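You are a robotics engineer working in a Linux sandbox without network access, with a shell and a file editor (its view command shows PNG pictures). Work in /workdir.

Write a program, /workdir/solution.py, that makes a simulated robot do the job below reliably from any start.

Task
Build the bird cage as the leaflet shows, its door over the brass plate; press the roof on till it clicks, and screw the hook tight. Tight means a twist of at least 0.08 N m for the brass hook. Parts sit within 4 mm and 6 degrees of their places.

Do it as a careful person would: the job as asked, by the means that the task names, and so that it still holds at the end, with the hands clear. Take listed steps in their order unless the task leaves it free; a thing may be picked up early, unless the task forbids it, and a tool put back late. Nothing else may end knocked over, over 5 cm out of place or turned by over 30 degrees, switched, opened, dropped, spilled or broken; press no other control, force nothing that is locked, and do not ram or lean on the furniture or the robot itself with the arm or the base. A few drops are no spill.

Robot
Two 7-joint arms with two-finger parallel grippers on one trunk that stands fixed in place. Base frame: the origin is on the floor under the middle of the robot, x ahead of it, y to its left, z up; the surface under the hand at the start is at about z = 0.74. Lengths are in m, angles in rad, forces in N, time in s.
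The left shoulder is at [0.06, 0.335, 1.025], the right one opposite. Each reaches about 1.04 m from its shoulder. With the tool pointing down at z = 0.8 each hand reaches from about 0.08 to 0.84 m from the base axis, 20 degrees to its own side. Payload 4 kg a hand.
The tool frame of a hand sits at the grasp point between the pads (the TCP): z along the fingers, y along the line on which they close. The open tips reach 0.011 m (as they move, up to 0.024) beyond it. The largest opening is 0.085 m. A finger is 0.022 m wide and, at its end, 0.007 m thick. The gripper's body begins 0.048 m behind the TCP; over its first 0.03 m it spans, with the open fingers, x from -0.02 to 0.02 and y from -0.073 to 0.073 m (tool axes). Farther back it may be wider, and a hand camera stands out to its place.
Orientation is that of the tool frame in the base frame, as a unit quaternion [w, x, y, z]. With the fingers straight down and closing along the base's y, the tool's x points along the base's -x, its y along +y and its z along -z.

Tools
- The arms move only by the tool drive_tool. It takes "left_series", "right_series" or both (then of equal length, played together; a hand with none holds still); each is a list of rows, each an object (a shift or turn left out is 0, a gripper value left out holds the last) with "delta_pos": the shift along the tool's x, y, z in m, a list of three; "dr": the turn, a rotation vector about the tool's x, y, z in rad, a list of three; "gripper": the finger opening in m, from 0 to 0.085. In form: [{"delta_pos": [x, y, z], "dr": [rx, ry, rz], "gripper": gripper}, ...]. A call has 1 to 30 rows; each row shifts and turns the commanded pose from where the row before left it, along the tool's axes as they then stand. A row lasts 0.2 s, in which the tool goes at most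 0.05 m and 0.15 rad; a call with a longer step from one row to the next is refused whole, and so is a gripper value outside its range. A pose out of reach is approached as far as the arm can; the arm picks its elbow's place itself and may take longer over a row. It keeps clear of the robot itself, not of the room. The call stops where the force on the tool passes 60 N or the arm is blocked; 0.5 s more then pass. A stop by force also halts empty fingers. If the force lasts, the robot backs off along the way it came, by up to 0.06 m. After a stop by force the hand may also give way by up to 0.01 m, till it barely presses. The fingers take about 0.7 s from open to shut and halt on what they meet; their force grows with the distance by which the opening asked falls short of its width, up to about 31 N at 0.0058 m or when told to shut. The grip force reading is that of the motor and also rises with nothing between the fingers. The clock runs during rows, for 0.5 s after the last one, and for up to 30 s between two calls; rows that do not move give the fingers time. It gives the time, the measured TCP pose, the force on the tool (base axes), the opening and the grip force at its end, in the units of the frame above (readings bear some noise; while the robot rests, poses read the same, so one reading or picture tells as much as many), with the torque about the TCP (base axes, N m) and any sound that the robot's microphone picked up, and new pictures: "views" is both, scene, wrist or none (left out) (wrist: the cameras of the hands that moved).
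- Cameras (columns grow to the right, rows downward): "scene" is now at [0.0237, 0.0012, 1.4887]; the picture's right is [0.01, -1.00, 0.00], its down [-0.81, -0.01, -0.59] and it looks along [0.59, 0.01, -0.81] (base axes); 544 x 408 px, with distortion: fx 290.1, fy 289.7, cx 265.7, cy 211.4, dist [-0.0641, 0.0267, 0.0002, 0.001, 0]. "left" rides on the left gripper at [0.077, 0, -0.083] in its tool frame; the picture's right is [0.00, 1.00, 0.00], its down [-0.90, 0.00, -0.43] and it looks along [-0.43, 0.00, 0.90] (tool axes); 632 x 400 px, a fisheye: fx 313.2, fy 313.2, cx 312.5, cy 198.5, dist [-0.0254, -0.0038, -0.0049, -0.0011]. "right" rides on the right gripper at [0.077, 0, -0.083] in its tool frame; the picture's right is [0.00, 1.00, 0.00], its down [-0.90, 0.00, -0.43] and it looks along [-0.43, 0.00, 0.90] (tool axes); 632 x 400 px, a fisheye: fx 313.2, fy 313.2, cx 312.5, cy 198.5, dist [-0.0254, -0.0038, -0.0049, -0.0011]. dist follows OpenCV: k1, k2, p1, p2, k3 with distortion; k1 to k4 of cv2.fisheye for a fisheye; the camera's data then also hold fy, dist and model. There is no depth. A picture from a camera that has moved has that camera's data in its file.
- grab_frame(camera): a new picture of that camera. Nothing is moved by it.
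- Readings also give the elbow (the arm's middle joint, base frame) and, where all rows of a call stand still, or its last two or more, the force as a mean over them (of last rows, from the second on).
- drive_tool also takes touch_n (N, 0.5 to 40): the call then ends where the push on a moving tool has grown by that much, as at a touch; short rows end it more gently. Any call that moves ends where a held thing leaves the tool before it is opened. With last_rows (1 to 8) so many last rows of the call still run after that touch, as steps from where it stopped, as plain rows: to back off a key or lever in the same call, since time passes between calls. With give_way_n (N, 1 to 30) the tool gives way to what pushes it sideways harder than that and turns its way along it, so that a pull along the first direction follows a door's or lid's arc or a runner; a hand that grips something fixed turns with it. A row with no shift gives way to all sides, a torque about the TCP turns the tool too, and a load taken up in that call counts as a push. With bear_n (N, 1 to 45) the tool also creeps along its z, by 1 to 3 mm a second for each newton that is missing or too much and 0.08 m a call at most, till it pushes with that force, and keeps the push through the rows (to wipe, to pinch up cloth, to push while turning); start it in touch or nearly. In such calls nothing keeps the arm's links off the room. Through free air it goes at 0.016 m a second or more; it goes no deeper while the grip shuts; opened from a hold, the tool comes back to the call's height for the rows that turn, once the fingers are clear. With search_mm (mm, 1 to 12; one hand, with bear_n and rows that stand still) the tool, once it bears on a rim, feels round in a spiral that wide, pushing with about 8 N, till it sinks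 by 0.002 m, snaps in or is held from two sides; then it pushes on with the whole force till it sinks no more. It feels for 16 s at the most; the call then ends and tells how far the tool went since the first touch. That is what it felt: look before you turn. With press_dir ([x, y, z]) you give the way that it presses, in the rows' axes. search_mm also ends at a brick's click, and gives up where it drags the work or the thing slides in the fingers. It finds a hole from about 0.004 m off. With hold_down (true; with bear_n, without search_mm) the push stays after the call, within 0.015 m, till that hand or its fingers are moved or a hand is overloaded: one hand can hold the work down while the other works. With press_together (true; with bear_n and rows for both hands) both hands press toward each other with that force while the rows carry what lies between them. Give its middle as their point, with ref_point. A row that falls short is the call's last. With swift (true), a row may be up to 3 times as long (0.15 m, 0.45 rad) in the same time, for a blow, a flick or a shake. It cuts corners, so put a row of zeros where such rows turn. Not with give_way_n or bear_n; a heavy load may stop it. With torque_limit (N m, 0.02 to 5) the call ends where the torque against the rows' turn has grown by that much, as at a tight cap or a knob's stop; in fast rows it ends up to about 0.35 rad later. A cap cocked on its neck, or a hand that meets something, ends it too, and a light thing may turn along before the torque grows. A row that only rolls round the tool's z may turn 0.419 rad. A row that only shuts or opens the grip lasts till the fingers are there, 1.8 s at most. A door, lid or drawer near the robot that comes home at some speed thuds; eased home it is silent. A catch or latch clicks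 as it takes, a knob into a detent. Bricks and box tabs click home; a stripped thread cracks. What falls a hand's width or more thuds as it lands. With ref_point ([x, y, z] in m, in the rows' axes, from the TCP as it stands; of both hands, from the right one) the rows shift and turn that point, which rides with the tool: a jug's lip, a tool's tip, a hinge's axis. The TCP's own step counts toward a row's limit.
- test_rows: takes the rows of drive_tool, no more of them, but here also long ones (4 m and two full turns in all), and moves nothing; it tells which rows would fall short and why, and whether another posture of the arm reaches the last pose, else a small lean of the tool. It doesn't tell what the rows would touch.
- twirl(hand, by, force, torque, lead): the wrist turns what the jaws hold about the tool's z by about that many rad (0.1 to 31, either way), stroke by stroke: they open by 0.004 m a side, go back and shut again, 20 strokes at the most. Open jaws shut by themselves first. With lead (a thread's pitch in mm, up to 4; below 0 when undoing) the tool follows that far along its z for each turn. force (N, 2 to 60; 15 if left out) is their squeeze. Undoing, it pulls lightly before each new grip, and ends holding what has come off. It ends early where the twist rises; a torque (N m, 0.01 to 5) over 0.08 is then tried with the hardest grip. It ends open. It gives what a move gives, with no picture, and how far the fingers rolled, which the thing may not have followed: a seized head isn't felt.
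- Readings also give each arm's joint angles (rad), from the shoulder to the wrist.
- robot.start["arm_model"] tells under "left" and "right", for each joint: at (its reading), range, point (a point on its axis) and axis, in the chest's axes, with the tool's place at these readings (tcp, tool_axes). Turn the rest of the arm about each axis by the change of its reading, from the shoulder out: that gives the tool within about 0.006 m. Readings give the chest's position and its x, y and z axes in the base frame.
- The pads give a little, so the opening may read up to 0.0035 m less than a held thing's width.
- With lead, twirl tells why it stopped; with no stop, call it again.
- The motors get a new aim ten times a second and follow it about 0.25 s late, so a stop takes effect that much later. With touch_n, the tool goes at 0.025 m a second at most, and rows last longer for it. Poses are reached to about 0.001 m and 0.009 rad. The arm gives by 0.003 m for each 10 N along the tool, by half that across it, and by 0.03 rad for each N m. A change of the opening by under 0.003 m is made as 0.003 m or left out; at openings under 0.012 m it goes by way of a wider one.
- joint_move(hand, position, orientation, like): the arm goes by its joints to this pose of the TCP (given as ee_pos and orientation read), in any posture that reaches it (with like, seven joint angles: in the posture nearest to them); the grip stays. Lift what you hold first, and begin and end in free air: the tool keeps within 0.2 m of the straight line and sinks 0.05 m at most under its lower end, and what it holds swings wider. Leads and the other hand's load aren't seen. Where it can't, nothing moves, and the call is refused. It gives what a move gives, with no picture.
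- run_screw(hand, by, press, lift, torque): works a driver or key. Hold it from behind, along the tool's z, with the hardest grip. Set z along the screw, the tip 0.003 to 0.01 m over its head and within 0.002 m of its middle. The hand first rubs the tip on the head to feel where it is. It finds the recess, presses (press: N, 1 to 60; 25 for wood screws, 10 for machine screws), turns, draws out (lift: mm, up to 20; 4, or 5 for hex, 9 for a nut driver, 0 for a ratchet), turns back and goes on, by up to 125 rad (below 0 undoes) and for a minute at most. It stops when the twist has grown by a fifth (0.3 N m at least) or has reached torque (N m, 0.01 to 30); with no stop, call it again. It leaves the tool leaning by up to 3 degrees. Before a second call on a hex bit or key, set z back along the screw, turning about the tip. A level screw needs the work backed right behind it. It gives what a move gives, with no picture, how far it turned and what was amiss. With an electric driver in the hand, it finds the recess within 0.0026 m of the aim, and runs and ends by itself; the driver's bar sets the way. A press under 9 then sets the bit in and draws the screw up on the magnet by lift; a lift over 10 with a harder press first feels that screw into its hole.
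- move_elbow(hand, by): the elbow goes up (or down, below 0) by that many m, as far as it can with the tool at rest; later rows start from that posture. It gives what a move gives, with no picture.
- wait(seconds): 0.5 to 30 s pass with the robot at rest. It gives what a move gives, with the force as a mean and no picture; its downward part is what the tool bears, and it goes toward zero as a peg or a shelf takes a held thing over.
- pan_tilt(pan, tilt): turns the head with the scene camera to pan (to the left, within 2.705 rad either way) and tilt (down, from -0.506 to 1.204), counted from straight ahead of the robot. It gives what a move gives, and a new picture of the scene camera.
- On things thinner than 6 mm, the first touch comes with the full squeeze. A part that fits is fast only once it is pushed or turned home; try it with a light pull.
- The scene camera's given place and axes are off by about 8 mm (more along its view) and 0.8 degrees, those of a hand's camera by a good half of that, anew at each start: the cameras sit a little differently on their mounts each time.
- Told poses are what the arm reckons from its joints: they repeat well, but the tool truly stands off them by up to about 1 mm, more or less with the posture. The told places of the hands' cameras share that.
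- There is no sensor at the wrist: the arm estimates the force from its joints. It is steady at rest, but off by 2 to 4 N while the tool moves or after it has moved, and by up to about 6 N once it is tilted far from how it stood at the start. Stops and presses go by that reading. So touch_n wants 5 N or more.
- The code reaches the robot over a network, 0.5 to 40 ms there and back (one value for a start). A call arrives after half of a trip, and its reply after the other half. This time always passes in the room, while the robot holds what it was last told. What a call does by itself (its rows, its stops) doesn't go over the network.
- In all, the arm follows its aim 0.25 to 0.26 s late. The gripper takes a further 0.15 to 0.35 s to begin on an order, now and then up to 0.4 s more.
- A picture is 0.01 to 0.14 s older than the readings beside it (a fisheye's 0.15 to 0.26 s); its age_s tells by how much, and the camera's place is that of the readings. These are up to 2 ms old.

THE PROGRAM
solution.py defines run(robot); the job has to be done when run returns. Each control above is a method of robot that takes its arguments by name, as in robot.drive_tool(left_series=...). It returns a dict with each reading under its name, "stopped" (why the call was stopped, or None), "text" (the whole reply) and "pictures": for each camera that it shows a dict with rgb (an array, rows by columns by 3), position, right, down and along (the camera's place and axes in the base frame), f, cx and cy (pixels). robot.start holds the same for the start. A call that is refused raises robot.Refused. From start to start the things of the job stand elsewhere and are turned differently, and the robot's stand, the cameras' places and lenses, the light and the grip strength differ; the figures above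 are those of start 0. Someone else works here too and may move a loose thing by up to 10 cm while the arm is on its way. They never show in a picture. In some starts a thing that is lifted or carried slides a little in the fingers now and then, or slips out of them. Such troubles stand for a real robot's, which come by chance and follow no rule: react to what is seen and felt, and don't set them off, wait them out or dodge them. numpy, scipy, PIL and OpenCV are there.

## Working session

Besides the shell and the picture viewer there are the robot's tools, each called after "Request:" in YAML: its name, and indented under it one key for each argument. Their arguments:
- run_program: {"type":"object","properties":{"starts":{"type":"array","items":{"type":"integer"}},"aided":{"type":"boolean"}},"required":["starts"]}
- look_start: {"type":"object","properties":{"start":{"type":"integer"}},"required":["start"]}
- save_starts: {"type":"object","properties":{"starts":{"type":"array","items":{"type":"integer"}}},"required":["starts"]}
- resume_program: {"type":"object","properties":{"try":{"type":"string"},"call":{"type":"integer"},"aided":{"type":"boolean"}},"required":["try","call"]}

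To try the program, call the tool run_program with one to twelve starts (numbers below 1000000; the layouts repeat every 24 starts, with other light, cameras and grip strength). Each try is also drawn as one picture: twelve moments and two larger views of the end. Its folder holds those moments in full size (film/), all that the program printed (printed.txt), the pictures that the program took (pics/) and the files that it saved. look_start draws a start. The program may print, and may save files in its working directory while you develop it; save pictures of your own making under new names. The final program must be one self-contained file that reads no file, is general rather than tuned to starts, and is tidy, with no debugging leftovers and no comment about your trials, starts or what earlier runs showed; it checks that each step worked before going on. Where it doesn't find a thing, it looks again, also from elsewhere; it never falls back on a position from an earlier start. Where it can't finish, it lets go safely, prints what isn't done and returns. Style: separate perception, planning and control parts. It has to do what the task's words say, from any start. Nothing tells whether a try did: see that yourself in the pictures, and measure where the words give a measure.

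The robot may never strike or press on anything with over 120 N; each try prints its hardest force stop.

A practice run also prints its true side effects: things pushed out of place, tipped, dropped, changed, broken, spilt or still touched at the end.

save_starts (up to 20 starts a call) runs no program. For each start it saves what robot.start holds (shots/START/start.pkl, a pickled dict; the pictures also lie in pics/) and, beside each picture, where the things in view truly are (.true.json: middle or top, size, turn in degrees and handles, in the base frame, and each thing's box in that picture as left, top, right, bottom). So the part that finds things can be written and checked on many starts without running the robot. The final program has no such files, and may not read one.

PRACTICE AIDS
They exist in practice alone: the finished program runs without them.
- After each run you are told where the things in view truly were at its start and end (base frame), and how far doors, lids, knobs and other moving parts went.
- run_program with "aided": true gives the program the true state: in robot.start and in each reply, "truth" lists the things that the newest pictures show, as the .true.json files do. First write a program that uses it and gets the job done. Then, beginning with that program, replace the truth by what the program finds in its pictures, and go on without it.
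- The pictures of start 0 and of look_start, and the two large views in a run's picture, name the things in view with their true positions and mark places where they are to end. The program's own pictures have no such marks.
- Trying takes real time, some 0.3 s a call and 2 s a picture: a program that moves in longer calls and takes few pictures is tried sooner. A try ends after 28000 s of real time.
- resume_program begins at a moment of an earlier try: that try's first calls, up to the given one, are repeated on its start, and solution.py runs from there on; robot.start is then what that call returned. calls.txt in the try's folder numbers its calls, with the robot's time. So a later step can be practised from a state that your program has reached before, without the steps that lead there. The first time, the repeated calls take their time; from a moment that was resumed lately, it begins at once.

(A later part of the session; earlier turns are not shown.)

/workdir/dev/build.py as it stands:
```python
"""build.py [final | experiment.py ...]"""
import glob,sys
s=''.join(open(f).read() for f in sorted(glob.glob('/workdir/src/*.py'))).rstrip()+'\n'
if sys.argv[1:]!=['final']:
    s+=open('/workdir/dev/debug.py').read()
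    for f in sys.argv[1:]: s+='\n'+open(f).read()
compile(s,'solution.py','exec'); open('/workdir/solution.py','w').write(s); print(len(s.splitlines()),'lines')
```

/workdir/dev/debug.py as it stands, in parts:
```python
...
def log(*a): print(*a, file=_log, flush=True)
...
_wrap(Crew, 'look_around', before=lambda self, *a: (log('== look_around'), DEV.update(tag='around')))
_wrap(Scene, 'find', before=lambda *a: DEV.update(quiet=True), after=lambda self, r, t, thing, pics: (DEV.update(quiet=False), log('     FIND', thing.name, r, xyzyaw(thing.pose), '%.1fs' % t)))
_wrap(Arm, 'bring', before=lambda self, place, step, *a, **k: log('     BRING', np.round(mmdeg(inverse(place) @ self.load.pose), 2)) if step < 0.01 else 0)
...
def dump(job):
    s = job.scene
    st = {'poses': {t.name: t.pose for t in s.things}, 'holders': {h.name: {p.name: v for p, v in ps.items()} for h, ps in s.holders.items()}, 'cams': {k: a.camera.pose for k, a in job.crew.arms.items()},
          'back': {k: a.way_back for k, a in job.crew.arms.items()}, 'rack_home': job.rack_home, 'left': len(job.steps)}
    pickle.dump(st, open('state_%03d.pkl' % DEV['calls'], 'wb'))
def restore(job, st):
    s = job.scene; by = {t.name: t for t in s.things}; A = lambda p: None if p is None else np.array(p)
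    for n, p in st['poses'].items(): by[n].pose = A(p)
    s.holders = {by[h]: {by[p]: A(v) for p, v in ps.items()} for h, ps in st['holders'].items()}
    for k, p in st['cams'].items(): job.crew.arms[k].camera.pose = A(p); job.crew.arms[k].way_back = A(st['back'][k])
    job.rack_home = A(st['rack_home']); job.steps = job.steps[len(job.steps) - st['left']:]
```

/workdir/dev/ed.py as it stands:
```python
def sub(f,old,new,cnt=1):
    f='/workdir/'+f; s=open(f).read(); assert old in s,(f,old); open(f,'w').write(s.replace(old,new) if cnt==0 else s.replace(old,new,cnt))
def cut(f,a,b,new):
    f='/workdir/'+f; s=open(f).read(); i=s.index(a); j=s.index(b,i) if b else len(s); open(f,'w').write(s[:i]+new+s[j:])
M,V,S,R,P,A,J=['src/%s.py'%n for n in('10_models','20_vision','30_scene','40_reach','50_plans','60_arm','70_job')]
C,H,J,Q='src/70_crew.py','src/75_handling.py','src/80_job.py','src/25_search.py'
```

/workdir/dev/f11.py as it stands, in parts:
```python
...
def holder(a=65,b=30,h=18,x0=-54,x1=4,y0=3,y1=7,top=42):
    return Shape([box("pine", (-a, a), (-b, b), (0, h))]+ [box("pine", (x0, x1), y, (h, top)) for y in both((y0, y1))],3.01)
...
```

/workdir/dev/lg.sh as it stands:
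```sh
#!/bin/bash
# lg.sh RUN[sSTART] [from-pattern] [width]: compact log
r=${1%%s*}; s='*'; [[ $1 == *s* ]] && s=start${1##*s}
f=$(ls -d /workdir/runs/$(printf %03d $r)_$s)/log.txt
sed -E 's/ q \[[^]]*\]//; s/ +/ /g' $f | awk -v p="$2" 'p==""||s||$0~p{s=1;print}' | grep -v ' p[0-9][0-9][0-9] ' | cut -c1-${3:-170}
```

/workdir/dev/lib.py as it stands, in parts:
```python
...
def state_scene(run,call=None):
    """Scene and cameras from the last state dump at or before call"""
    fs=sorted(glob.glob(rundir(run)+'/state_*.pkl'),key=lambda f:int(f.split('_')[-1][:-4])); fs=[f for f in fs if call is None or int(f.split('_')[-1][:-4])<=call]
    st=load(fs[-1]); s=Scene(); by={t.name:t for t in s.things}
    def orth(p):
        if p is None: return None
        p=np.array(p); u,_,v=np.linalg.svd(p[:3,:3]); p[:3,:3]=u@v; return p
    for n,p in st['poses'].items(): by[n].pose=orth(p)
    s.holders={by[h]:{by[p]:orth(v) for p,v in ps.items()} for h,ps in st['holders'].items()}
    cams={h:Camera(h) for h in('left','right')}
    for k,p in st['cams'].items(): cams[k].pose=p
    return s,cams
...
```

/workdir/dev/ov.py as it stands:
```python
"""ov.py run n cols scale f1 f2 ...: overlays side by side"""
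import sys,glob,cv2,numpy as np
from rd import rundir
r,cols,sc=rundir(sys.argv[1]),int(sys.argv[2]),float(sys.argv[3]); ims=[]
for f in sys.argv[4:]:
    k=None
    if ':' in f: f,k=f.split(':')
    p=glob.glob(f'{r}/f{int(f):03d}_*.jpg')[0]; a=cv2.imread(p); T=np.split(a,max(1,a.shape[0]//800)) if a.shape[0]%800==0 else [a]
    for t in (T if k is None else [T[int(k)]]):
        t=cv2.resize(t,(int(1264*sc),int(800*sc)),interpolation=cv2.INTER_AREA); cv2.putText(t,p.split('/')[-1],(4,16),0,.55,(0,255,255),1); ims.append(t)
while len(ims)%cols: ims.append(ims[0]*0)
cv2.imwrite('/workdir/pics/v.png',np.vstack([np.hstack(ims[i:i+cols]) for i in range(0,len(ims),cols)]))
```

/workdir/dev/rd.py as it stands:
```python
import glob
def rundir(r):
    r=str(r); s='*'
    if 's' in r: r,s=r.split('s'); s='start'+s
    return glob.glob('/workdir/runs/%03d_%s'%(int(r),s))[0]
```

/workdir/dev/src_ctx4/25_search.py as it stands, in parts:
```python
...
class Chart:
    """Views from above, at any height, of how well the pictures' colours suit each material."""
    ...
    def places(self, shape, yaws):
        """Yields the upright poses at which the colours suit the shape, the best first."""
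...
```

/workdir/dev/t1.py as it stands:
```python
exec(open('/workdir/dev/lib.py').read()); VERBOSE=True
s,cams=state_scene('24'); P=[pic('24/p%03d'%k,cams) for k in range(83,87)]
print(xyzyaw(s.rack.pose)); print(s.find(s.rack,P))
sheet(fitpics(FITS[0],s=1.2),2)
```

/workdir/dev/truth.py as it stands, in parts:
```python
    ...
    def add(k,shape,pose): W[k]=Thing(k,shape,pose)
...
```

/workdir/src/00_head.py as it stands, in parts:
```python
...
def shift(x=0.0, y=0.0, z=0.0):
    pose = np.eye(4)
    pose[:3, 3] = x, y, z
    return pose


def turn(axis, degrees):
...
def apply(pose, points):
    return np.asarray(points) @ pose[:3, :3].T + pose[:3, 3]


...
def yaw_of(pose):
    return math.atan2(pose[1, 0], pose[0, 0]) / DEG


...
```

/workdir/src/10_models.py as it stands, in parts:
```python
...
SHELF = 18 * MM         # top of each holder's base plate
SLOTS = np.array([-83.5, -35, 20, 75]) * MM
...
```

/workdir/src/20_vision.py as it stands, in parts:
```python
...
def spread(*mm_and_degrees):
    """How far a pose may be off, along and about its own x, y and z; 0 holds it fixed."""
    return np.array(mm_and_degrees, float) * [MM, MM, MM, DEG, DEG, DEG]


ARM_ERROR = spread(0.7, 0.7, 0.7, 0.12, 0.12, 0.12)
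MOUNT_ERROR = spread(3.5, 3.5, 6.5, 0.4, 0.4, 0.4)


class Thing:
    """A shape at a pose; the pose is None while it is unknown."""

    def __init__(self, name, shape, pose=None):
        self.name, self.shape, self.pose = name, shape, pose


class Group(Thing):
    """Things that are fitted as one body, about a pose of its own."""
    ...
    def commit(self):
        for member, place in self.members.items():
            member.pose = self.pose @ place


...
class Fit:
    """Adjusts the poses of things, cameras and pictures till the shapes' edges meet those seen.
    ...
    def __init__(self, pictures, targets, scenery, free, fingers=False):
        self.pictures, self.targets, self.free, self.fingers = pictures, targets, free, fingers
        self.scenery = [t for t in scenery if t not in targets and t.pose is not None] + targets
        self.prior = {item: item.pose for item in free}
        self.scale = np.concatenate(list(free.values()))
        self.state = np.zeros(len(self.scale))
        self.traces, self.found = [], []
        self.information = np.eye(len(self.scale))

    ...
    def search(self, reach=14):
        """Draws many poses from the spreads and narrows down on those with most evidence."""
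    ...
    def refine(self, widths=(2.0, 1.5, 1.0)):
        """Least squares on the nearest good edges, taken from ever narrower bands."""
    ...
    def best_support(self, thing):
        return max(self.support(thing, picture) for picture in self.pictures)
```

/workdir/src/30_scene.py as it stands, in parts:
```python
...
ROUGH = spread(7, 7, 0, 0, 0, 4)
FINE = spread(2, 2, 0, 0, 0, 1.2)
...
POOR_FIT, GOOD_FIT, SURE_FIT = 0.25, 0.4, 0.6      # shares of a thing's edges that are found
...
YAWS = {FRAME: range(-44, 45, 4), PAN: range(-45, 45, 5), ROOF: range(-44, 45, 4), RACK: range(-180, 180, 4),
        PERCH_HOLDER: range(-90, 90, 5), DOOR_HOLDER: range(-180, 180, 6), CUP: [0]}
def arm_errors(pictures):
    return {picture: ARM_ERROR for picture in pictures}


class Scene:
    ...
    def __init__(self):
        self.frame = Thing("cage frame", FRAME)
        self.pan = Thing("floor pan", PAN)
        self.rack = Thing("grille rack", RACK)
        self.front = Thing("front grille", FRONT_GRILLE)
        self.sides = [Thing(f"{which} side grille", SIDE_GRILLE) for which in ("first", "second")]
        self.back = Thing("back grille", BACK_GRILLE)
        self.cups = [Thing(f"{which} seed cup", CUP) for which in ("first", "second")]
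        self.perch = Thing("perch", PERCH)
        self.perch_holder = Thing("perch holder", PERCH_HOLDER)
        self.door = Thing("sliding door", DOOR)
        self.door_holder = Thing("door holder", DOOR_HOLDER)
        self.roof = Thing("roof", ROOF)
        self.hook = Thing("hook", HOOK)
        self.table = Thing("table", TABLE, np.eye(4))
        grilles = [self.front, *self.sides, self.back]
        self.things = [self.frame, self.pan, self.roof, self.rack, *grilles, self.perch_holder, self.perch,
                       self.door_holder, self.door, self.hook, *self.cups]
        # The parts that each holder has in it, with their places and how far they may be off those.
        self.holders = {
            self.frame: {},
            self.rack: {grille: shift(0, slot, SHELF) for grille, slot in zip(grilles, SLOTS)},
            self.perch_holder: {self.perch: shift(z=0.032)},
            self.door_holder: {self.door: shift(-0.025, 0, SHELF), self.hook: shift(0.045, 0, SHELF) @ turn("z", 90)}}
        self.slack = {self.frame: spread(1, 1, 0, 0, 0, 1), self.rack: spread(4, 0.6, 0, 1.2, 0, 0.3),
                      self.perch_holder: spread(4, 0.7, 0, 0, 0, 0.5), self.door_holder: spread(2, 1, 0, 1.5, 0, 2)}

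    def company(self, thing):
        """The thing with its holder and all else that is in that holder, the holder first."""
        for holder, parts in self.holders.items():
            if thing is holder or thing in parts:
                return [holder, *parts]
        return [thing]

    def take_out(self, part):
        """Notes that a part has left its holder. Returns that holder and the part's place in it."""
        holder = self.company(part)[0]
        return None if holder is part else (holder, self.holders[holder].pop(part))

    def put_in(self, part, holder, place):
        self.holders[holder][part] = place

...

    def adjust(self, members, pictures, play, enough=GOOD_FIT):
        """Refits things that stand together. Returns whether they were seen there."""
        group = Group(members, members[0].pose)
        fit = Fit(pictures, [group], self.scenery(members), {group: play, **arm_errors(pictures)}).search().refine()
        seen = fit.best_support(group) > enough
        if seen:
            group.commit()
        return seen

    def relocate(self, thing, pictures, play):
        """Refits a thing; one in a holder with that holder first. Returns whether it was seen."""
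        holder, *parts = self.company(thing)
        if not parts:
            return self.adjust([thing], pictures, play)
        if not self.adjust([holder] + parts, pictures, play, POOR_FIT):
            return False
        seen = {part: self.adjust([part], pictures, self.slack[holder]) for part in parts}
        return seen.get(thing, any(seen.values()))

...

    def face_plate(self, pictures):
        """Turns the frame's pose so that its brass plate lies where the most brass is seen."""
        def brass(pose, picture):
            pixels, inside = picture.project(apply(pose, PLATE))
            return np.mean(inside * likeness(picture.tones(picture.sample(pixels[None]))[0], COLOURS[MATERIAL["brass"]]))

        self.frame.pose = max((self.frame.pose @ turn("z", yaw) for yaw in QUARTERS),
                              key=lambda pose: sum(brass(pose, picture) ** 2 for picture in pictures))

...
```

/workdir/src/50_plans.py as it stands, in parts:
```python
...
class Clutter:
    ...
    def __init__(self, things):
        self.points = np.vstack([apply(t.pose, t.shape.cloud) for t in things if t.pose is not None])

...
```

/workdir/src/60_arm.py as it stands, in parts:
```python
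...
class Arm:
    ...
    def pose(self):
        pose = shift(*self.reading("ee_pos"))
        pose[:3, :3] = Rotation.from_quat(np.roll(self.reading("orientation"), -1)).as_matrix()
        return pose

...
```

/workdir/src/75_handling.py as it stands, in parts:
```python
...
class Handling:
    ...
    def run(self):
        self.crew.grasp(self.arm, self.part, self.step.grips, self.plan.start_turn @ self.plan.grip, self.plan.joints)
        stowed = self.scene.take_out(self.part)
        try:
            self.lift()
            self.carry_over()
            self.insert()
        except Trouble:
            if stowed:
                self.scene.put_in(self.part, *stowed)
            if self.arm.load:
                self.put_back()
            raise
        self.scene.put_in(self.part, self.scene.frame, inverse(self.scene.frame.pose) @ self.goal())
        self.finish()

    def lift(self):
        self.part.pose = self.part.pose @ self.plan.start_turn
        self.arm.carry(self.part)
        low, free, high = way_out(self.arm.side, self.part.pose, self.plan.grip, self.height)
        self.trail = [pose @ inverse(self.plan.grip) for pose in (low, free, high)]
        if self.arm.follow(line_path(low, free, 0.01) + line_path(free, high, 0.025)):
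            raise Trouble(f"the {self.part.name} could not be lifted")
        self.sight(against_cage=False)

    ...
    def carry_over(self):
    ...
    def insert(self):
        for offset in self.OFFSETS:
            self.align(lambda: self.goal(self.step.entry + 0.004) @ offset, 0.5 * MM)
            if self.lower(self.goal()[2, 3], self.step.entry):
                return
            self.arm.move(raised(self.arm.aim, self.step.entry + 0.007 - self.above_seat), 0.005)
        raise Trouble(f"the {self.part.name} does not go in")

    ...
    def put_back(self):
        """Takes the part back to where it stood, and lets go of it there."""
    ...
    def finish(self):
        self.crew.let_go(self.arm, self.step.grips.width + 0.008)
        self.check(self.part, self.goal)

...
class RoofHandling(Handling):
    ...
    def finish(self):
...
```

View /workdir/pics/v.png

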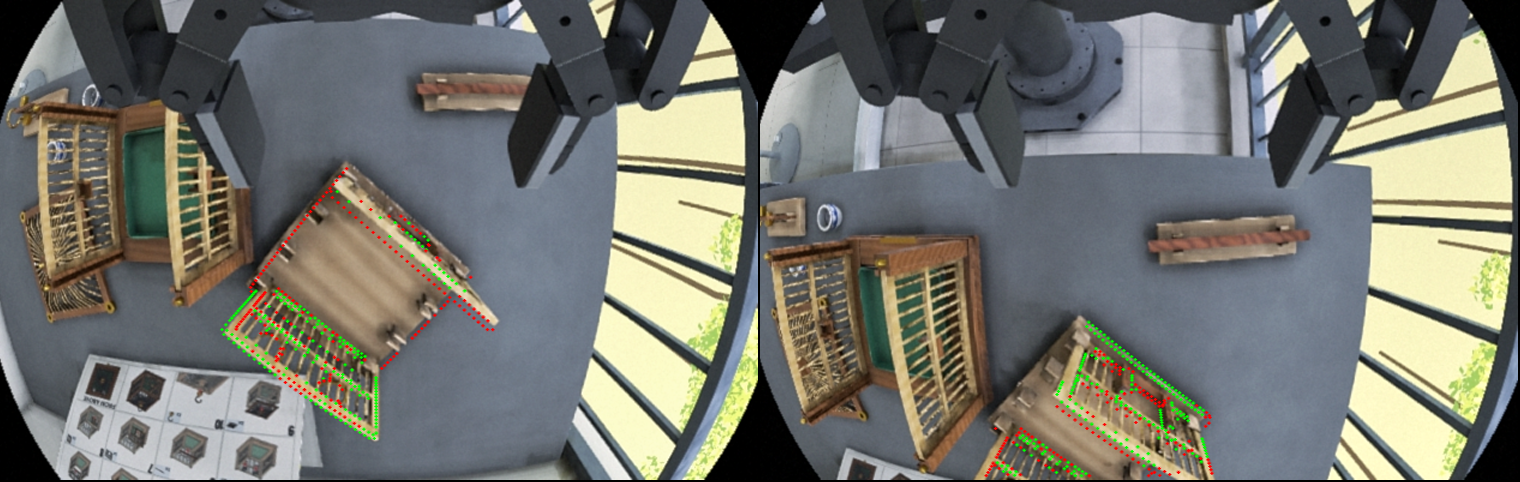

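```bash
cd /workdir && python3 - <<'EOF'
exec(open('dev/ed.py').read())
sub(V,'''class Thing:
    """A shape at a pose; the pose is None while it is unknown."""

    def __init__(self, name, shape, pose=None):''','''NOWHERE = shift(z=-20)      # the pose of what has not been found: out of every sight and way


class Thing:
    """A shape at a pose."""

    def __init__(self, name, shape, pose=NOWHERE):''')
sub(V,'''MOUNT_ERROR = spread(3.5, 3.5, 6.5, 0.4, 0.4, 0.4)


NOWHERE''','''MOUNT_ERROR = spread(3.5, 3.5, 6.5, 0.4, 0.4, 0.4)
NOWHERE''')
sub(V,"[t for t in scenery if t not in targets and t.pose is not None] + targets","[thing for thing in scenery if thing not in targets] + targets")
sub(P,"[apply(t.pose, t.shape.cloud) for t in things if t.pose is not None]","[apply(thing.pose, thing.shape.cloud) for thing in things]")
cut(S,"        # The parts that each holder has in it","        self.slack =",'''        places = {self.perch: shift(z=0.032), self.door: shift(-0.025, 0, SHELF),
                  self.hook: shift(0.045, 0, SHELF) @ turn("z", 90),
                  **{grille: shift(0, slot, SHELF) for grille, slot in zip(grilles, SLOTS)}}
        for part, place in places.items():
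            part.pose = NOWHERE @ place
        # The parts that each holder has in it, and how far they may shift there.
        self.holders = {self.frame: [], self.rack: grilles, self.perch_holder: [self.perch],
                        self.door_holder: [self.door, self.hook]}
''')
cut(S,"    def take_out(self","    def adjust(self",'''    def put_in(self, part, holder):
        """Notes that a part now belongs with this holder; with itself, that it is on its own."""
        for parts in self.holders.values():
            if part in parts:
                parts.remove(part)
        if holder is not part:
            self.holders[holder].append(part)

    def scenery(self, without=()):
        return [thing for thing in self.things + [self.table] if thing not in without]

''')
cut(S,"    def relocate(self","    def face_plate(self",'''    def settle(self, holder, pictures):
        """Refits a holder's parts one by one, then the holder. Returns those of them that were seen."""
        plays = {**{part: self.slack[holder] for part in self.holders[holder]}, holder: FINE}
        return [thing for thing, play in plays.items() if self.adjust([thing], pictures, play)]

    def relocate(self, thing, pictures, play):
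        """Refits a thing near where it was; one in a holder with that holder first. Returns whether it was seen."""
        members = self.company(thing)
        if len(members) == 1:
            return self.adjust(members, pictures, play)
        return self.adjust(members, pictures, play, POOR_FIT) and thing in self.settle(members[0], pictures)

    def find(self, thing, pictures):
        """Searches the table for a thing, with all that it holds. Returns those of them that were found."""
        members = self.company(thing)
        group, scenery = Group(members, thing.pose), self.scenery(members)
        yaws = np.add(YAWS[thing.shape], yaw_of(thing.pose))
        best, found = SURE_FIT if len(members) == 1 else GOOD_FIT, None
        for group.pose in itertools.islice(Chart(pictures, scenery).places(group.shape, yaws), 5):
            near = sorted(pictures, key=lambda picture: np.linalg.norm((picture.view - group.pose)[:2, 3]))[:2]
            fit = Fit(near, [group], scenery, {group: ROUGH, **arm_errors(near)}).search().refine()
            if fit.best_support(group) > best:
                best, found = fit.best_support(group), (group.pose, near)
        if found is None:
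            return []
        group.pose, near = found
        group.commit()
        return members if len(members) == 1 or thing is self.frame else self.settle(thing, near)

    def take_stock(self, pictures):
        """Finds everything anew. Returns the things that are not seen."""
        seen = []
        for thing in self.things:
            if thing is self.company(thing)[0] and thing.shape in YAWS:
                seen += self.find(thing, pictures)
        return [thing for thing in self.things if thing not in seen]

''')
cut(H,"        stowed = self.scene.take_out","    def lift(self):",'''        holder, origin = self.scene.company(self.part)[0], self.part.pose
        self.scene.put_in(self.part, self.part)
        try:
            self.lift()
            self.carry_over()
            self.insert()
        except Trouble:
            self.scene.put_in(self.part, holder)
            if self.arm.load:
                self.put_back()
            self.part.pose = origin
            raise
        self.scene.put_in(self.part, self.scene.frame)
        self.finish()

''')
sub('dev/debug.py',"{h.name: {p.name: v for p, v in ps.items()} for h, ps in s.holders.items()}","{h.name: [p.name for p in ps] for h, ps in s.holders.items()}")
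sub('dev/debug.py',"{by[h]: {by[p]: A(v) for p, v in ps.items()} for h, ps in st['holders'].items()}","{by[h]: [by[p] for p in ps] for h, ps in st['holders'].items()}")
sub('dev/debug.py',"log('     FIND', thing.name, r,","log('     FIND', thing.name, len(r),")
sub('dev/lib.py',"{by[h]:{by[p]:orth(v) for p,v in ps.items()} for h,ps in st['holders'].items()}","{by[h]:[by[p] for p in ps] for h,ps in st['holders'].items()}")
EOF
grep -n "is None\|is not None" src/*.py; python3 dev/t1.py; python3 dev/build.py
```

```text
src/20_vision.py:59:        self.pads = None if opening is None else hand_shape(round(opening, 4))
src/20_vision.py:101:        if self.grey is None:
src/20_vision.py:109:        grey = np.array([4.4, -0.15, 0.08], np.float32) if self.camera.grey is None else self.camera.grey
src/20_vision.py:235:            hand = [] if picture.pads is None else [Thing("pads", picture.pads, picture.tool)]
src/30_scene.py:101:        if found is None:
src/30_scene.py:155:        cage = {} if receivers is None else {self.frame: 0 * FINE, **receivers}
src/30_scene.py:165:        if found is not None:
src/30_scene.py:168:        return found is not None
src/60_arm.py:91:            if opening is not None:
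src/60_arm.py:123:        joints = posture(self.side, goal).joints if joints is None else joints
src/60_arm.py:124:        if joints is None:
src/70_crew.py:39:        if arm.way_back is not None:
src/70_crew.py:50:        for arm in arms or sorted(self.arms.values(), key=lambda arm: arm.way_back is None):
src/75_handling.py:72:        if elbows is None:
src/80_job.py:85:        if plan is None or plan.cost > 18:
src/80_job.py:94:        if self.rack_home is None:
src/80_job.py:110:        if stops is None:
src/80_job.py:114:        if self.rack_home is None:
(0.7409 0.2209 0.7400 y-131.13 t0.00)
  FIT grille rack (0.7403 0.2212 0.7400 y-131.14 t0.00):0.72/0.83 n 780
  FIT grille rack (0.7402 0.2215 0.7400 y-131.15 t0.00):0.74/0.83 n 779
  FIT grille rack (0.7318 0.2307 0.7400 y48.57 t0.00):0.33/0.30 n 860
  FIT grille rack (0.7381 0.2245 0.7400 y57.24 t0.00):0.25/0.25 n 931
  FIT grille rack (0.7402 0.2217 0.7400 y-131.13 t0.00):0.73/0.83 n 778
  FIT front grille (0.6791 0.2804 0.7580 y-131.12 t1.45):0.84/0.89 n 328
  FIT back grille (0.8040 0.1796 0.7580 y-130.98 t0.11):0.66/0.61 n 405
  FIT grille rack (0.7397 0.2208 0.7400 y-131.10 t0.00):0.80/0.79 n 154
[<__main__.Thing object at 0x7f15028fa8b0>, <__main__.Thing object at 0x7f15028b68b0>, <__main__.Thing object at 0x7f150287bc50>]
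2000 lines
```

Request:
run_program:
  starts: [0,1]
  aided: true

```text
start 0: the program ran to its end; ended at 1475 s after 722 calls; force stops 0; side effects: none; picture: runs/028_start0/film.png
truly, at the start (base frame, m): side grille middle [0.72, 0.22, 0.832], turned -92.0 degrees; side grille middle [0.775, 0.218, 0.832], turned -92.0 degrees; back grille middle [0.844, 0.216, 0.832], turned -92.0 degrees; front grille middle [0.659, 0.222, 0.832], turned -92.0 degrees; sliding door middle [0.466, -0.299, 0.794], turned -90.0 degrees; floor pan middle [0.557, 0.195, 0.751], turned -89.0 degrees; wooden perch middle [0.511, 0.378, 0.772], turned -86.0 degrees; seed cup middle [0.48, -0.171, 0.755], turned -105.0 degrees; seed cup middle [0.55, -0.269, 0.755], turned -101.0 degrees; cage roof middle [0.728, -0.295, 0.771], turned -78.0 degrees; brass hook middle [0.476, -0.369, 0.79], turned 0.0 degrees; door holder middle [0.475, -0.324, 0.761], turned -90.0 degrees; perch holder middle [0.511, 0.378, 0.757], turned -86.0 degrees; cage frame middle [0.615, -0.02, 0.834], turned -90.0 degrees
truly, at the end (base frame, m): side grille middle [0.615, -0.109, 0.844], turned 0.0 degrees; side grille middle [0.615, 0.067, 0.844], turned 180.0 degrees; back grille middle [0.69, -0.021, 0.844], turned 90.0 degrees; front grille middle [0.515, -0.02, 0.844], turned -90.0 degrees; sliding door middle [0.505, -0.02, 0.822], turned -90.0 degrees; floor pan middle [0.615, -0.021, 0.769], turned -90.0 degrees; wooden perch middle [0.615, -0.021, 0.846], turned -90.0 degrees; seed cup middle [0.685, 0.022, 0.857], turned 160.0 degrees; seed cup middle [0.686, -0.063, 0.857], turned 144.0 degrees; cage roof middle [0.615, -0.02, 0.952], turned -90.0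 degrees; brass hook middle [0.615, -0.02, 1.004], turned 2.0 degrees; door holder middle [0.475, -0.324, 0.761], turned -90.0 degrees; perch holder middle [0.51, 0.378, 0.757], turned -86.0 degrees
The floor pan is in place.
The first side grille is in place.
The second side grille is in place.
The back grille is in place.
The first seed cup is in place.
The second seed cup is in place.
The perch is in place.
The front grille is in place.
The sliding door is in place.
The roof is in place.
The hook is in place.
The cage is built, the roof has clicked and the hook is tight.

start 1: the program ran to its end; ended at 2109 s after 1084 calls; force stops 0; side effects: none; picture: runs/028_start1/film.png
truly, at the start (base frame, m): side grille middle [0.735, 0.238, 0.832], turned -88.0 degrees; side grille middle [0.79, 0.24, 0.832], turned -88.0 degrees; back grille middle [0.858, 0.242, 0.832], turned -88.0 degrees; front grille middle [0.673, 0.235, 0.832], turned -88.0 degrees; sliding door middle [0.547, -0.389, 0.794], turned -108.0 degrees; floor pan middle [0.532, 0.204, 0.751], turned -90.0 degrees; wooden perch middle [0.574, 0.389, 0.772], turned -115.0 degrees; seed cup middle [0.467, -0.152, 0.755], turned -68.0 degrees; seed cup middle [0.573, -0.213, 0.755], turned -71.0 degrees; cage roof middle [0.72, -0.28, 0.771], turned -90.0 degrees; brass hook middle [0.534, -0.458, 0.79], turned -18.0 degrees; perch holder middle [0.574, 0.389, 0.757], turned -115.0 degrees; cage frame middle [0.615, -0.02, 0.834], turned -90.0 degrees; grille holder middle [0.763, 0.239, 0.765], turned -88.0 degrees; door holder middle [0.548, -0.415, 0.761], turned -108.0 degrees
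truly, at the end (base frame, m): side grille middle [0.615, -0.108, 0.844], turned 0.0 degrees; side grille middle [0.615, 0.068, 0.844], turned 180.0 degrees; back grille middle [0.69, -0.021, 0.844], turned 90.0 degrees; front grille middle [0.515, -0.019, 0.844], turned -90.0 degrees; sliding door middle [0.505, -0.02, 0.822], turned -90.0 degrees; floor pan middle [0.615, -0.021, 0.769], turned -90.0 degrees; wooden perch middle [0.616, -0.02, 0.846], turned -90.0 degrees; seed cup middle [0.685, 0.022, 0.857], turned -144.0 degrees; seed cup middle [0.685, -0.064, 0.857], turned -75.0 degrees; cage roof middle [0.615, -0.02, 0.952], turned -90.0 degrees; brass hook middle [0.615, -0.02, 1.004], turned 2.0 degrees; door holder middle [0.548, -0.415, 0.761], turned -108.0 degrees
Trouble: the floor pan is not seen in the hand.
Trouble: the floor pan is not seen in the hand.
The floor pan is in place.
The first side grille is in place.
The second side grille is in place.
The back grille is in place.
The first seed cup is in place.
Trouble: the second seed cup does not go in.
The second seed cup is in place.
The perch is in place.
The front grille is in place.
The sliding door is in place.
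The roof is in place.
The hook is in place.
The cage is built, the roof has clicked and the hook is tight.
```

```bash
cd /workdir; cat > dev/sum.sh <<'EOF'
#!/bin/bash
# sum.sh RUN: key lines for each start
for d in $(ls -d /workdir/runs/$(printf %03d $1)_* | sort -V); do echo "=== $(basename $d)"; grep -E "${2:-TROUBLE|== run|CHECK|LOWERED F|DRAGGED|REFUSED|heard|Traceback}" $d/log.txt | sed -E 's/ +/ /g' | cut -c1-${3:-150}; done
EOF
chmod +x dev/sum.sh; dev/sum.sh 28
```

```text
=== 028_start0
== run floor pan left cost 3.4
 CHECK floor pan [ 0.1 -0.37 -0.44 -0.85 0.2 -0.07] (0.6142 -0.0200 0.7576 y-89.99 t0.88)
== run first side grille left cost 7.9
 CHECK first side grille [-0.55 -0.36 -1.36 0.09 0.1 -0. ] (0.6138 -0.1152 0.7686 y0.02 t0.14)
 DRAGGED True (0.7111 0.2381 0.7400 y-125.28 t0.00)
== run second side grille left cost 2.2
 LOWERED False [ -0.34 -0.86 146.6 -0.1 -0.14 -0.31]
 CHECK second side grille [ 0.28 -0.08 -1.41 -0.19 -0.09 0.03] (0.6140 0.0748 0.7686 y-179.96 t0.21)
== run back grille left cost 7.8
 CHECK back grille [-0.31 -0.86 -1.22 -0.1 0.14 -0.14] (0.7104 -0.0206 0.7688 y89.90 t0.17)
 DRAGGED True (0.7475 0.2229 0.7400 y-96.95 t0.00)
== run first seed cup right cost 9.6
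 CHECK first seed cup [ 1.54 -0.73 -1.75 0. 0.15 -0.27] (0.6837 0.0209 0.8390 y-160.26 t0.25)
== run second seed cup right cost 11.3
 CHECK second seed cup [ 0.12 -1.22 -2.43 -0.07 -0.31 -0.21] (0.6853 -0.0640 0.8385 y159.91 t0.15)
== run perch left cost 0.7
 CHECK perch [ 0.81 0.03 -1.5 0.07 0.11 0.12] (0.6148 -0.0214 0.8445 y-89.89 t0.13)
== run front grille left cost 6.3
 CHECK front grille [ 0.36 0.69 -1.49 0.07 -0.02 0.03] (0.5204 -0.0205 0.7685 y-89.92 t0.07)
== run sliding door right cost 4.0
 CHECK sliding door [-0.17 -0.93 0.44 0.63 -0.12 -0.23] (0.5134 -0.0215 0.7847 y-90.17 t0.60)
== run roof right cost 1.5
 >> heard: snap
 CHECK roof [ 0.1 0.17 0.35 0.08 -0.08 -0.17] (0.6149 -0.0202 0.9186 y179.91 t0.11)
== run hook right cost 8.5
TROUBLE the robot refused joint_move: it found no way there; nothing moved #662
 REFUSED the robot refused joint_move: it found no way there; nothing moved {'position': array([0.55, 0.15, 1.03]), 'orientation': array([ 0.44, 0.52,
TROUBLE the robot refused joint_move: it found no way there; nothing moved #711
 REFUSED the robot refused joint_move: it found no way there; nothing moved {'position': array([0.55, 0.15, 1.03]), 'orientation': array([ 0.44, 0.52,
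 CHECK hook [-0.84 -0.65 0.05 0.87 0.41 -0.04] (0.6133 -0.0215 0.9717 y-0.18 t1.04)
=== 028_start1
== run floor pan left cost 3.4
TROUBLE the floor pan is not seen in the hand #73
 LOWERED False [-223.71 -83.05 -13.84 0.37 0.6 0.24]
== run floor pan left cost 3.4
TROUBLE the floor pan is not seen in the hand #138
== run floor pan left cost 3.4
 CHECK floor pan [ 1.06 0.76 -0.58 -1.52 -0.05 0.51] (0.6152 -0.0209 0.7574 y-89.45 t1.52)
== run first side grille left cost 7.0
 LOWERED False [ 0.03 -0.57 148.45 -0.14 -0.08 -0.25]
 CHECK first side grille [-0.32 0.65 -1.12 0.19 0.02 -0.04] (0.6139 -0.1136 0.7689 y0.04 t0.19)
 DRAGGED True (0.7577 0.2374 0.7400 y-140.39 t0.00)
== run second side grille left cost 2.1
 CHECK second side grille [-0.73 -0.98 -1.04 -0.32 0.15 -0.04] (0.6150 0.0762 0.7690 y179.93 t0.35)
== run back grille left cost 5.4
 CHECK back grille [-0.4 -0.99 0.43 -0.25 0.11 0.03] (0.7108 -0.0204 0.7704 y89.88 t0.28)
 DRAGGED True (0.7554 0.2461 0.7400 y-91.97 t0.00)
== run first seed cup right cost 9.4
 CHECK first seed cup [ 1.33 0.31 -2.86 1.01 0.96 0.08] (0.6838 0.0208 0.8388 y-159.90 t1.55)
== run second seed cup right cost 9.5
 LOWERED False [ 0.26 0.39 6.25 0.09 0.38 -0.49]
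 LOWERED False [ 0.21 0.29 10.16 -0.17 -0.22 -0.04]
 LOWERED False [ 0.23 -0.07 9.45 0.12 0.25 -0.05]
 LOWERED False [-0.24 -1.86 5.88 0.02 -0.1 -0.03]
 LOWERED False [ 1.15 0.17 9.32 0.03 -0.15 0.06]
 LOWERED False [-0.66 -0.95 6.58 -0.03 -0.24 0.29]
TROUBLE the second seed cup does not go in #620
== run second seed cup right cost 9.3
 LOWERED False [-0.36 -0.6 8.39 -0.15 0.73 -0.28]
 LOWERED False [-0.16 -0.31 8.51 -0.11 0.65 0.06]
 LOWERED False [ 0.6 0.56 7.86 0.16 0.82 -0.31]
 LOWERED False [-0.39 -1.39 8.84 -0.34 -0.11 0.32]
 CHECK second seed cup [ 1.36 -0.22 0.91 -0.34 0.36 0.28] (0.6836 -0.0642 0.8405 y160.22 t0.78)
== run perch left cost 0.7
 CHECK perch [ 0.46 -0.17 -0.74 -0.32 -0.07 0.03] (0.6148 -0.0198 0.8453 y90.02 t0.33)
== run front grille left cost 4.8
 CHECK front grille [ 0.5 0.11 -0.53 0.05 0.28 0.29] (0.5196 -0.0202 0.7695 y-89.73 t0.28)
== run sliding door right cost 3.5
 CHECK sliding door [ 0.82 -0.18 -0.14 0.56 -0.22 -0.48] (0.5137 -0.0213 0.7842 y-90.39 t0.54)
== run roof right cost 1.5
 >> heard: snap
 CHECK roof [ 0.7 -0.75 0.72 0.08 0.12 0.07] (0.6144 -0.0200 0.9190 y-179.97 t0.14)
== run hook right cost 7.5
TROUBLE the robot refused joint_move: it found no way there; nothing moved #1013
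 REFUSED the robot refused joint_move: it found no way there; nothing moved {'position': array([0.55, 0.15, 1.03]), 'orientation': array([ 0.44, 0.52,
TROUBLE the robot refused joint_move: it found no way there; nothing moved #1073
 REFUSED the robot refused joint_move: it found no way there; nothing moved {'position': array([0.55, 0.15, 1.03]), 'orientation': array([ 0.44, 0.52,
 CHECK hook [ 0.78 0.08 -0.05 0.45 0.27 0. ] (0.6140 -0.0210 0.9716 y-0.28 t0.64)
```

```bash
cd /workdir; cp solution.py dev/sol_28.py; for s in 0 1; do stat -c '%y %n' runs/028_start$s/p000.pkl runs/028_start$s/p050.pkl runs/028_start$s/p100.pkl runs/028_start$s/log.txt runs/028_start$s/film.png; ls runs/028_start$s/p*.pkl | wc -l; done; du -sh runs/028_*
```

```text
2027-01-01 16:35:53.762510727 +0000 runs/028_start0/p000.pkl
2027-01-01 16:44:35.235809326 +0000 runs/028_start0/p050.pkl
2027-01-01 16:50:32.409466076 +0000 runs/028_start0/p100.pkl
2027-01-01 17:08:36.440389285 +0000 runs/028_start0/log.txt
1970-01-01 00:00:00.000000000 +0000 runs/028_start0/film.png
195
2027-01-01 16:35:54.487279529 +0000 runs/028_start1/p000.pkl
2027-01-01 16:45:32.963391423 +0000 runs/028_start1/p050.pkl
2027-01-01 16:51:54.845423080 +0000 runs/028_start1/p100.pkl
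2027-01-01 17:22:28.609636166 +0000 runs/028_start1/log.txt
1970-01-01 00:00:00.000000000 +0000 runs/028_start1/film.png
304
335M	runs/028_start0
506M	runs/028_start1
```

View /workdir/runs/028_start1/film.png

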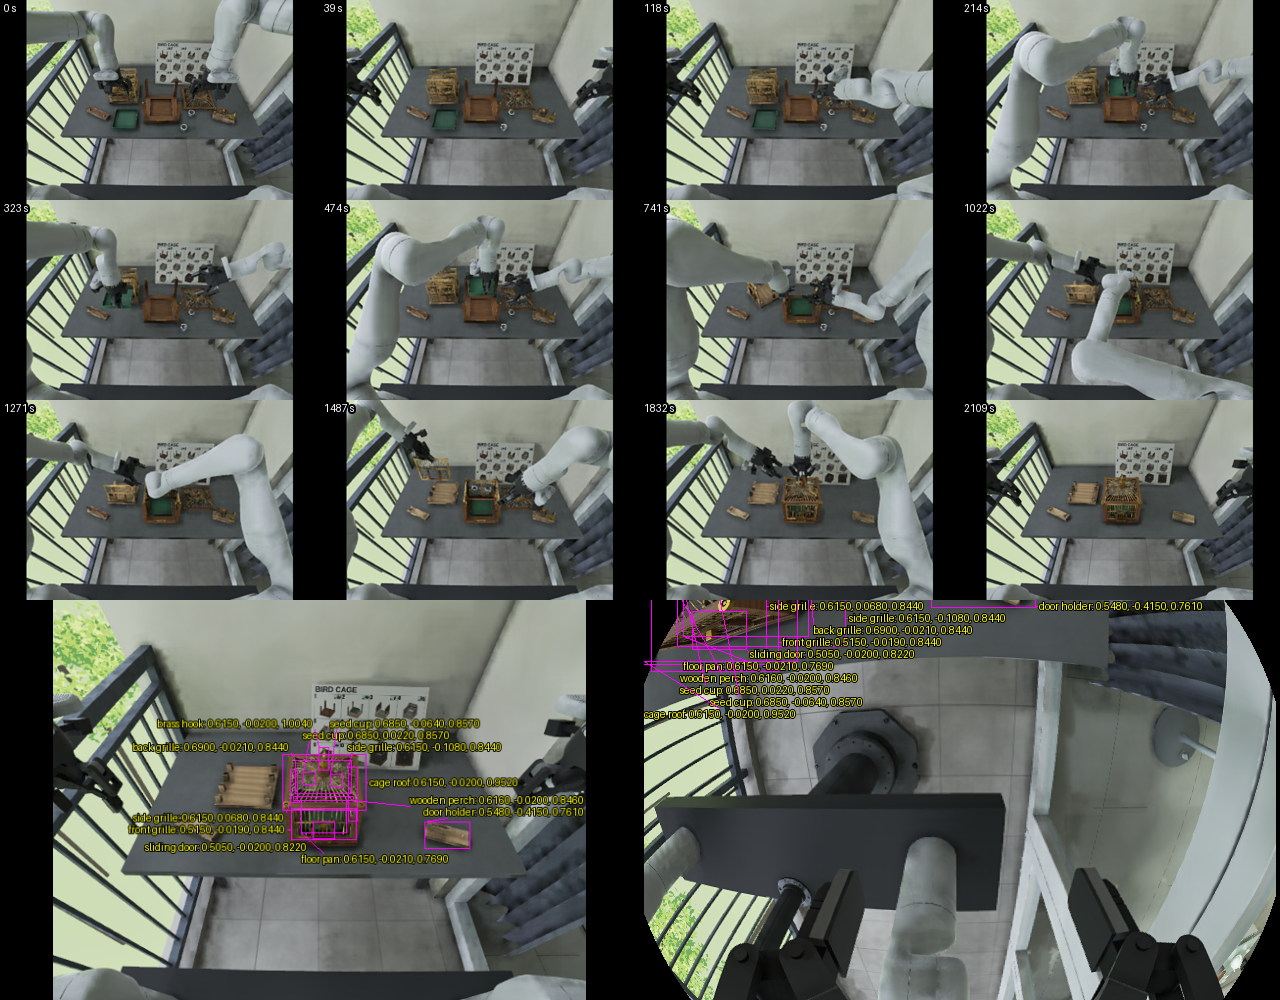

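```bash
cd /workdir; for s in 0 1 2 3 4 5 6 7 8 9 10 11; do stat -c '%y %n' runs/022_start$s/p000.pkl | cut -c12-19,36-; done | tr '\n' ' '; echo; dev/lg.sh 28s1 "run floor pan" 200 | awk '/TROUBLE/{n++} n<1||/TROUBLE/&&n==1' | tail -42; ls runs/028_start1/f0[0-4]*.jpg | xargs -n1 basename | tr '\n' ' '
```

```text
15:29:12 runs/022_start0/p000.pkl 15:29:51 runs/022_start1/p000.pkl 15:29:53 runs/022_start2/p000.pkl 15:29:28 runs/022_start3/p000.pkl 15:29:54 runs/022_start4/p000.pkl 15:29:15 runs/022_start6/p000.pkl 15:29:15 runs/022_start7/p000.pkl 15:29:35 runs/022_start8/p000.pkl 15:29:54 runs/022_start9/p000.pkl 15:29:16 runs/022_start10/p000.pkl 15:29:31 runs/022_start11/p000.pkl 
== run floor pan left cost 3.4
 #43 l joint 0 [0.4624, 0.1825, 1.0296] F [0.2, 0.6, 0.7] [0.02, 0.16, 0.03] w 0.0851 ey 0.29 t 162.3
 #44 l drive 1 [0.4624, 0.1826, 1.0297] F [0.3, 0.6, 0.7] [0.03, 0.17, 0.03] w 0.0297 ey 0.29 t 163.8
 FIT floor pan:0.52 | floor pan [-0.3 -0.9 0. 0. 0. -0.3] n 135
 #47 l drive 6 [0.4614, 0.1817, 0.8247] F [0.5, 0.4, 0.8] [0.03, 0.15, 0.17] w 0.0297 ey 0.25 t 166.6
 FIT floor pan:0.69 | floor pan [0. 1. 0. 0. 0. 0.3] n 125
 #50 l drive 1 [0.4619, 0.1828, 0.8151] F [0.8, 0.7, 1.2] [-0.08, 0.18, 0.12] w 0.0297 ey 0.25 t 168.4
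 #51 l drive 8 {'touch_n': 9} [0.4616, 0.1827, 0.7755] F [0.9, 0.5, 0.5] [0.08, 0.13, 0.04] w 0.0297 ey 0.24 t 170.5
 #52 l drive 1 [0.4614, 0.1827, 0.7752] F [0.6, 0.3, -0.1] [0.11, 0.13, 0.03] w 0.0028 ey 0.24 t 171.6
== lift floor pan 
 #53 l drive 13 [0.4615, 0.1828, 0.98] F [1.1, 0.1, -2.1] [0.01, 0.26, 0.11] w 0.0028 ey 0.28 t 174.7
 FIT floor pan:0.60 | floor pan [ 0.4 -0.4 -0.3 0.9 -0.5 0. ] n 101
 HOLD [ 0.4 0.2 -0.2 0.8 -0.6 -0.3] 0.1s
== carry_over floor pan 
 #56 r joint 0 [0.5477, -0.1837, 1.0303] F [-1.9, 3.0, 1.8] [-0.35, -0.17, -0.23] w 0.0851 ey -0.47 t 183.2
 #57 r drive 3 [0.5636, -0.1536, 0.9491] F [-0.5, 1.2, 2.7] [-0.28, -0.13, -0.05] w 0.0851 ey -0.48 t 184.3
 #58 l drive 10 [0.5457, -0.0409, 0.9792] F [-0.3, 0.2, 0.1] [0.03, 0.03, 0.17] w 0.0028 ey 0.15 t 186.8
 FIT cage frame:0.76/0.85 | cage frame [ 0.5 -0.2 0. 0. 0. 0. ] n 379
 FIT floor pan:0.58/0.07 cage frame:0.76/0.85 | floor pan [-0.7 0.1 -1.5 0.4 0.4 -0.2] cage frame [0. 0. 0. 0. 0. 0.] n 563
 FIT floor pan:0.61/0.07 cage frame:0.76/0.86 | floor pan [-0.7 0.1 -1.6 0.4 0.5 -0.2] cage frame [0. 0. 0. 0. 0. 0.] n 563
 HOLD [-0.3 0.2 -1.6 1.4 -0.1 -0.6] 2.2s
 #63 l drive 30 {'touch_n': 9} [0.5456, -0.04, 0.8295] F [1.4, 0.3, -0.2] [0.02, 0.26, 0.08] w 0.0028 ey 0.13 t 197.5
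 #64 l drive 2 {'touch_n': 9} [0.5455, -0.0402, 0.8199] F [1.6, 0.8, 0.4] [-0.05, 0.31, 0.08] w 0.0028 ey 0.13 t 198.4
== insert floor pan 
 FIT cage frame:0.62/0.73 | cage frame [-0.2 -0.4 0. 0. 0. 0.1] n 364
 FIT floor pan:0.33/0.45 cage frame:0.66/0.81 | floor pan [ 0.4 1.2 0.4 -0.1 -0.3 0.3] cage frame [0. 0. 0. 0. 0. 0.] n 588
 FIT floor pan:0.32/0.45 cage frame:0.70/0.80 | floor pan [ 0.3 1.2 0.3 -0.1 -0.3 0.3] cage frame [0. 0. 0. 0. 0. 0.] n 582
 FIT floor pan:0.37/0.42 cage frame:0.72/0.81 | floor pan [ 0.2 1.2 0.4 -0.1 -0.3 0.3] cage frame [0. 0. 0. 0. 0. 0.] n 583
 HOLD [ 0.1 1.4 -1.2 1.3 -0.4 -0.2] 2.8s
 BRING [-0.29 0.66 11.54 -0.61 -0.04 -0.12]
 #69 l drive 6 {'touch_n': 9} [0.5452, -0.0408, 0.8078] F [2.0, 1.9, 0.5] [-0.21, 0.43, 0.17] w 0.0028 ey 0.13 t 205.0
 FIT cage frame:0.64/0.79 | cage frame [ 0.2 -0. 0. 0. 0. -0. ] n 368
 FIT floor pan:0.15/0.34 cage frame:0.69/0.79 | floor pan [ 0.1 0.1 0.1 0.2 -0.1 0.1] cage frame [0. 0. 0. 0. 0. 0.] n 591
 FIT floor pan:0.16/0.36 cage frame:0.69/0.79 | floor pan [-0. 0.1 0. 0.2 -0.1 0.1] cage frame [0. 0. 0. 0. 0. 0.] n 589
 FIT floor pan:0.25/0.37 cage frame:0.71/0.79 | floor pan [-0.2 -0.2 0.9 -0.3 -0.2 0. ] cage frame [0. 0. 0. 0. 0. 0.] n 578
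TROUBLE the floor pan is not seen in the hand #73
f001_p003.jpg f002_p003.jpg f003_p009.jpg f004_p009.jpg f005_p009.jpg f006_p010.jpg f007_p011.jpg f008_p012.jpg f009_p014.jpg f010_p014.jpg f011_p014.jpg f012_p016.jpg f013_p016.jpg f014_p016.jpg f015_p016.jpg f016_p018.jpg f017_p018.jpg f018_p018.jpg f019_p018.jpg f020_p023.jpg f021_p024.jpg f022_p025.jpg f023_p025.jpg f024_p025.jpg f025_p027.jpg f026_p027.jpg f027_p029.jpg f028_p029.jpg f029_p029.jpg f030_p029.jpg f031_p031.jpg f032_p031.jpg f033_p031.jpg f034_p031.jpg f035_p033.jpg f036_p033.jpg f037_p033.jpg f038_p033.jpg f039_p038.jpg f040_p039.jpg f041_p040.jpg f042_p040.jpg f043_p040.jpg f044_p042.jpg f045_p042.jpg f046_p044.jpg f047_p044.jpg f048_p044.jpg f049_p044.jpg stat: cannot statx 'runs/022_start5/p000.pkl': No such file or directory
```

```bash
cd /workdir; python3 dev/ov.py 28s1 2 0.6 6:0 8:0 11 17
```

```text
(no output)
```

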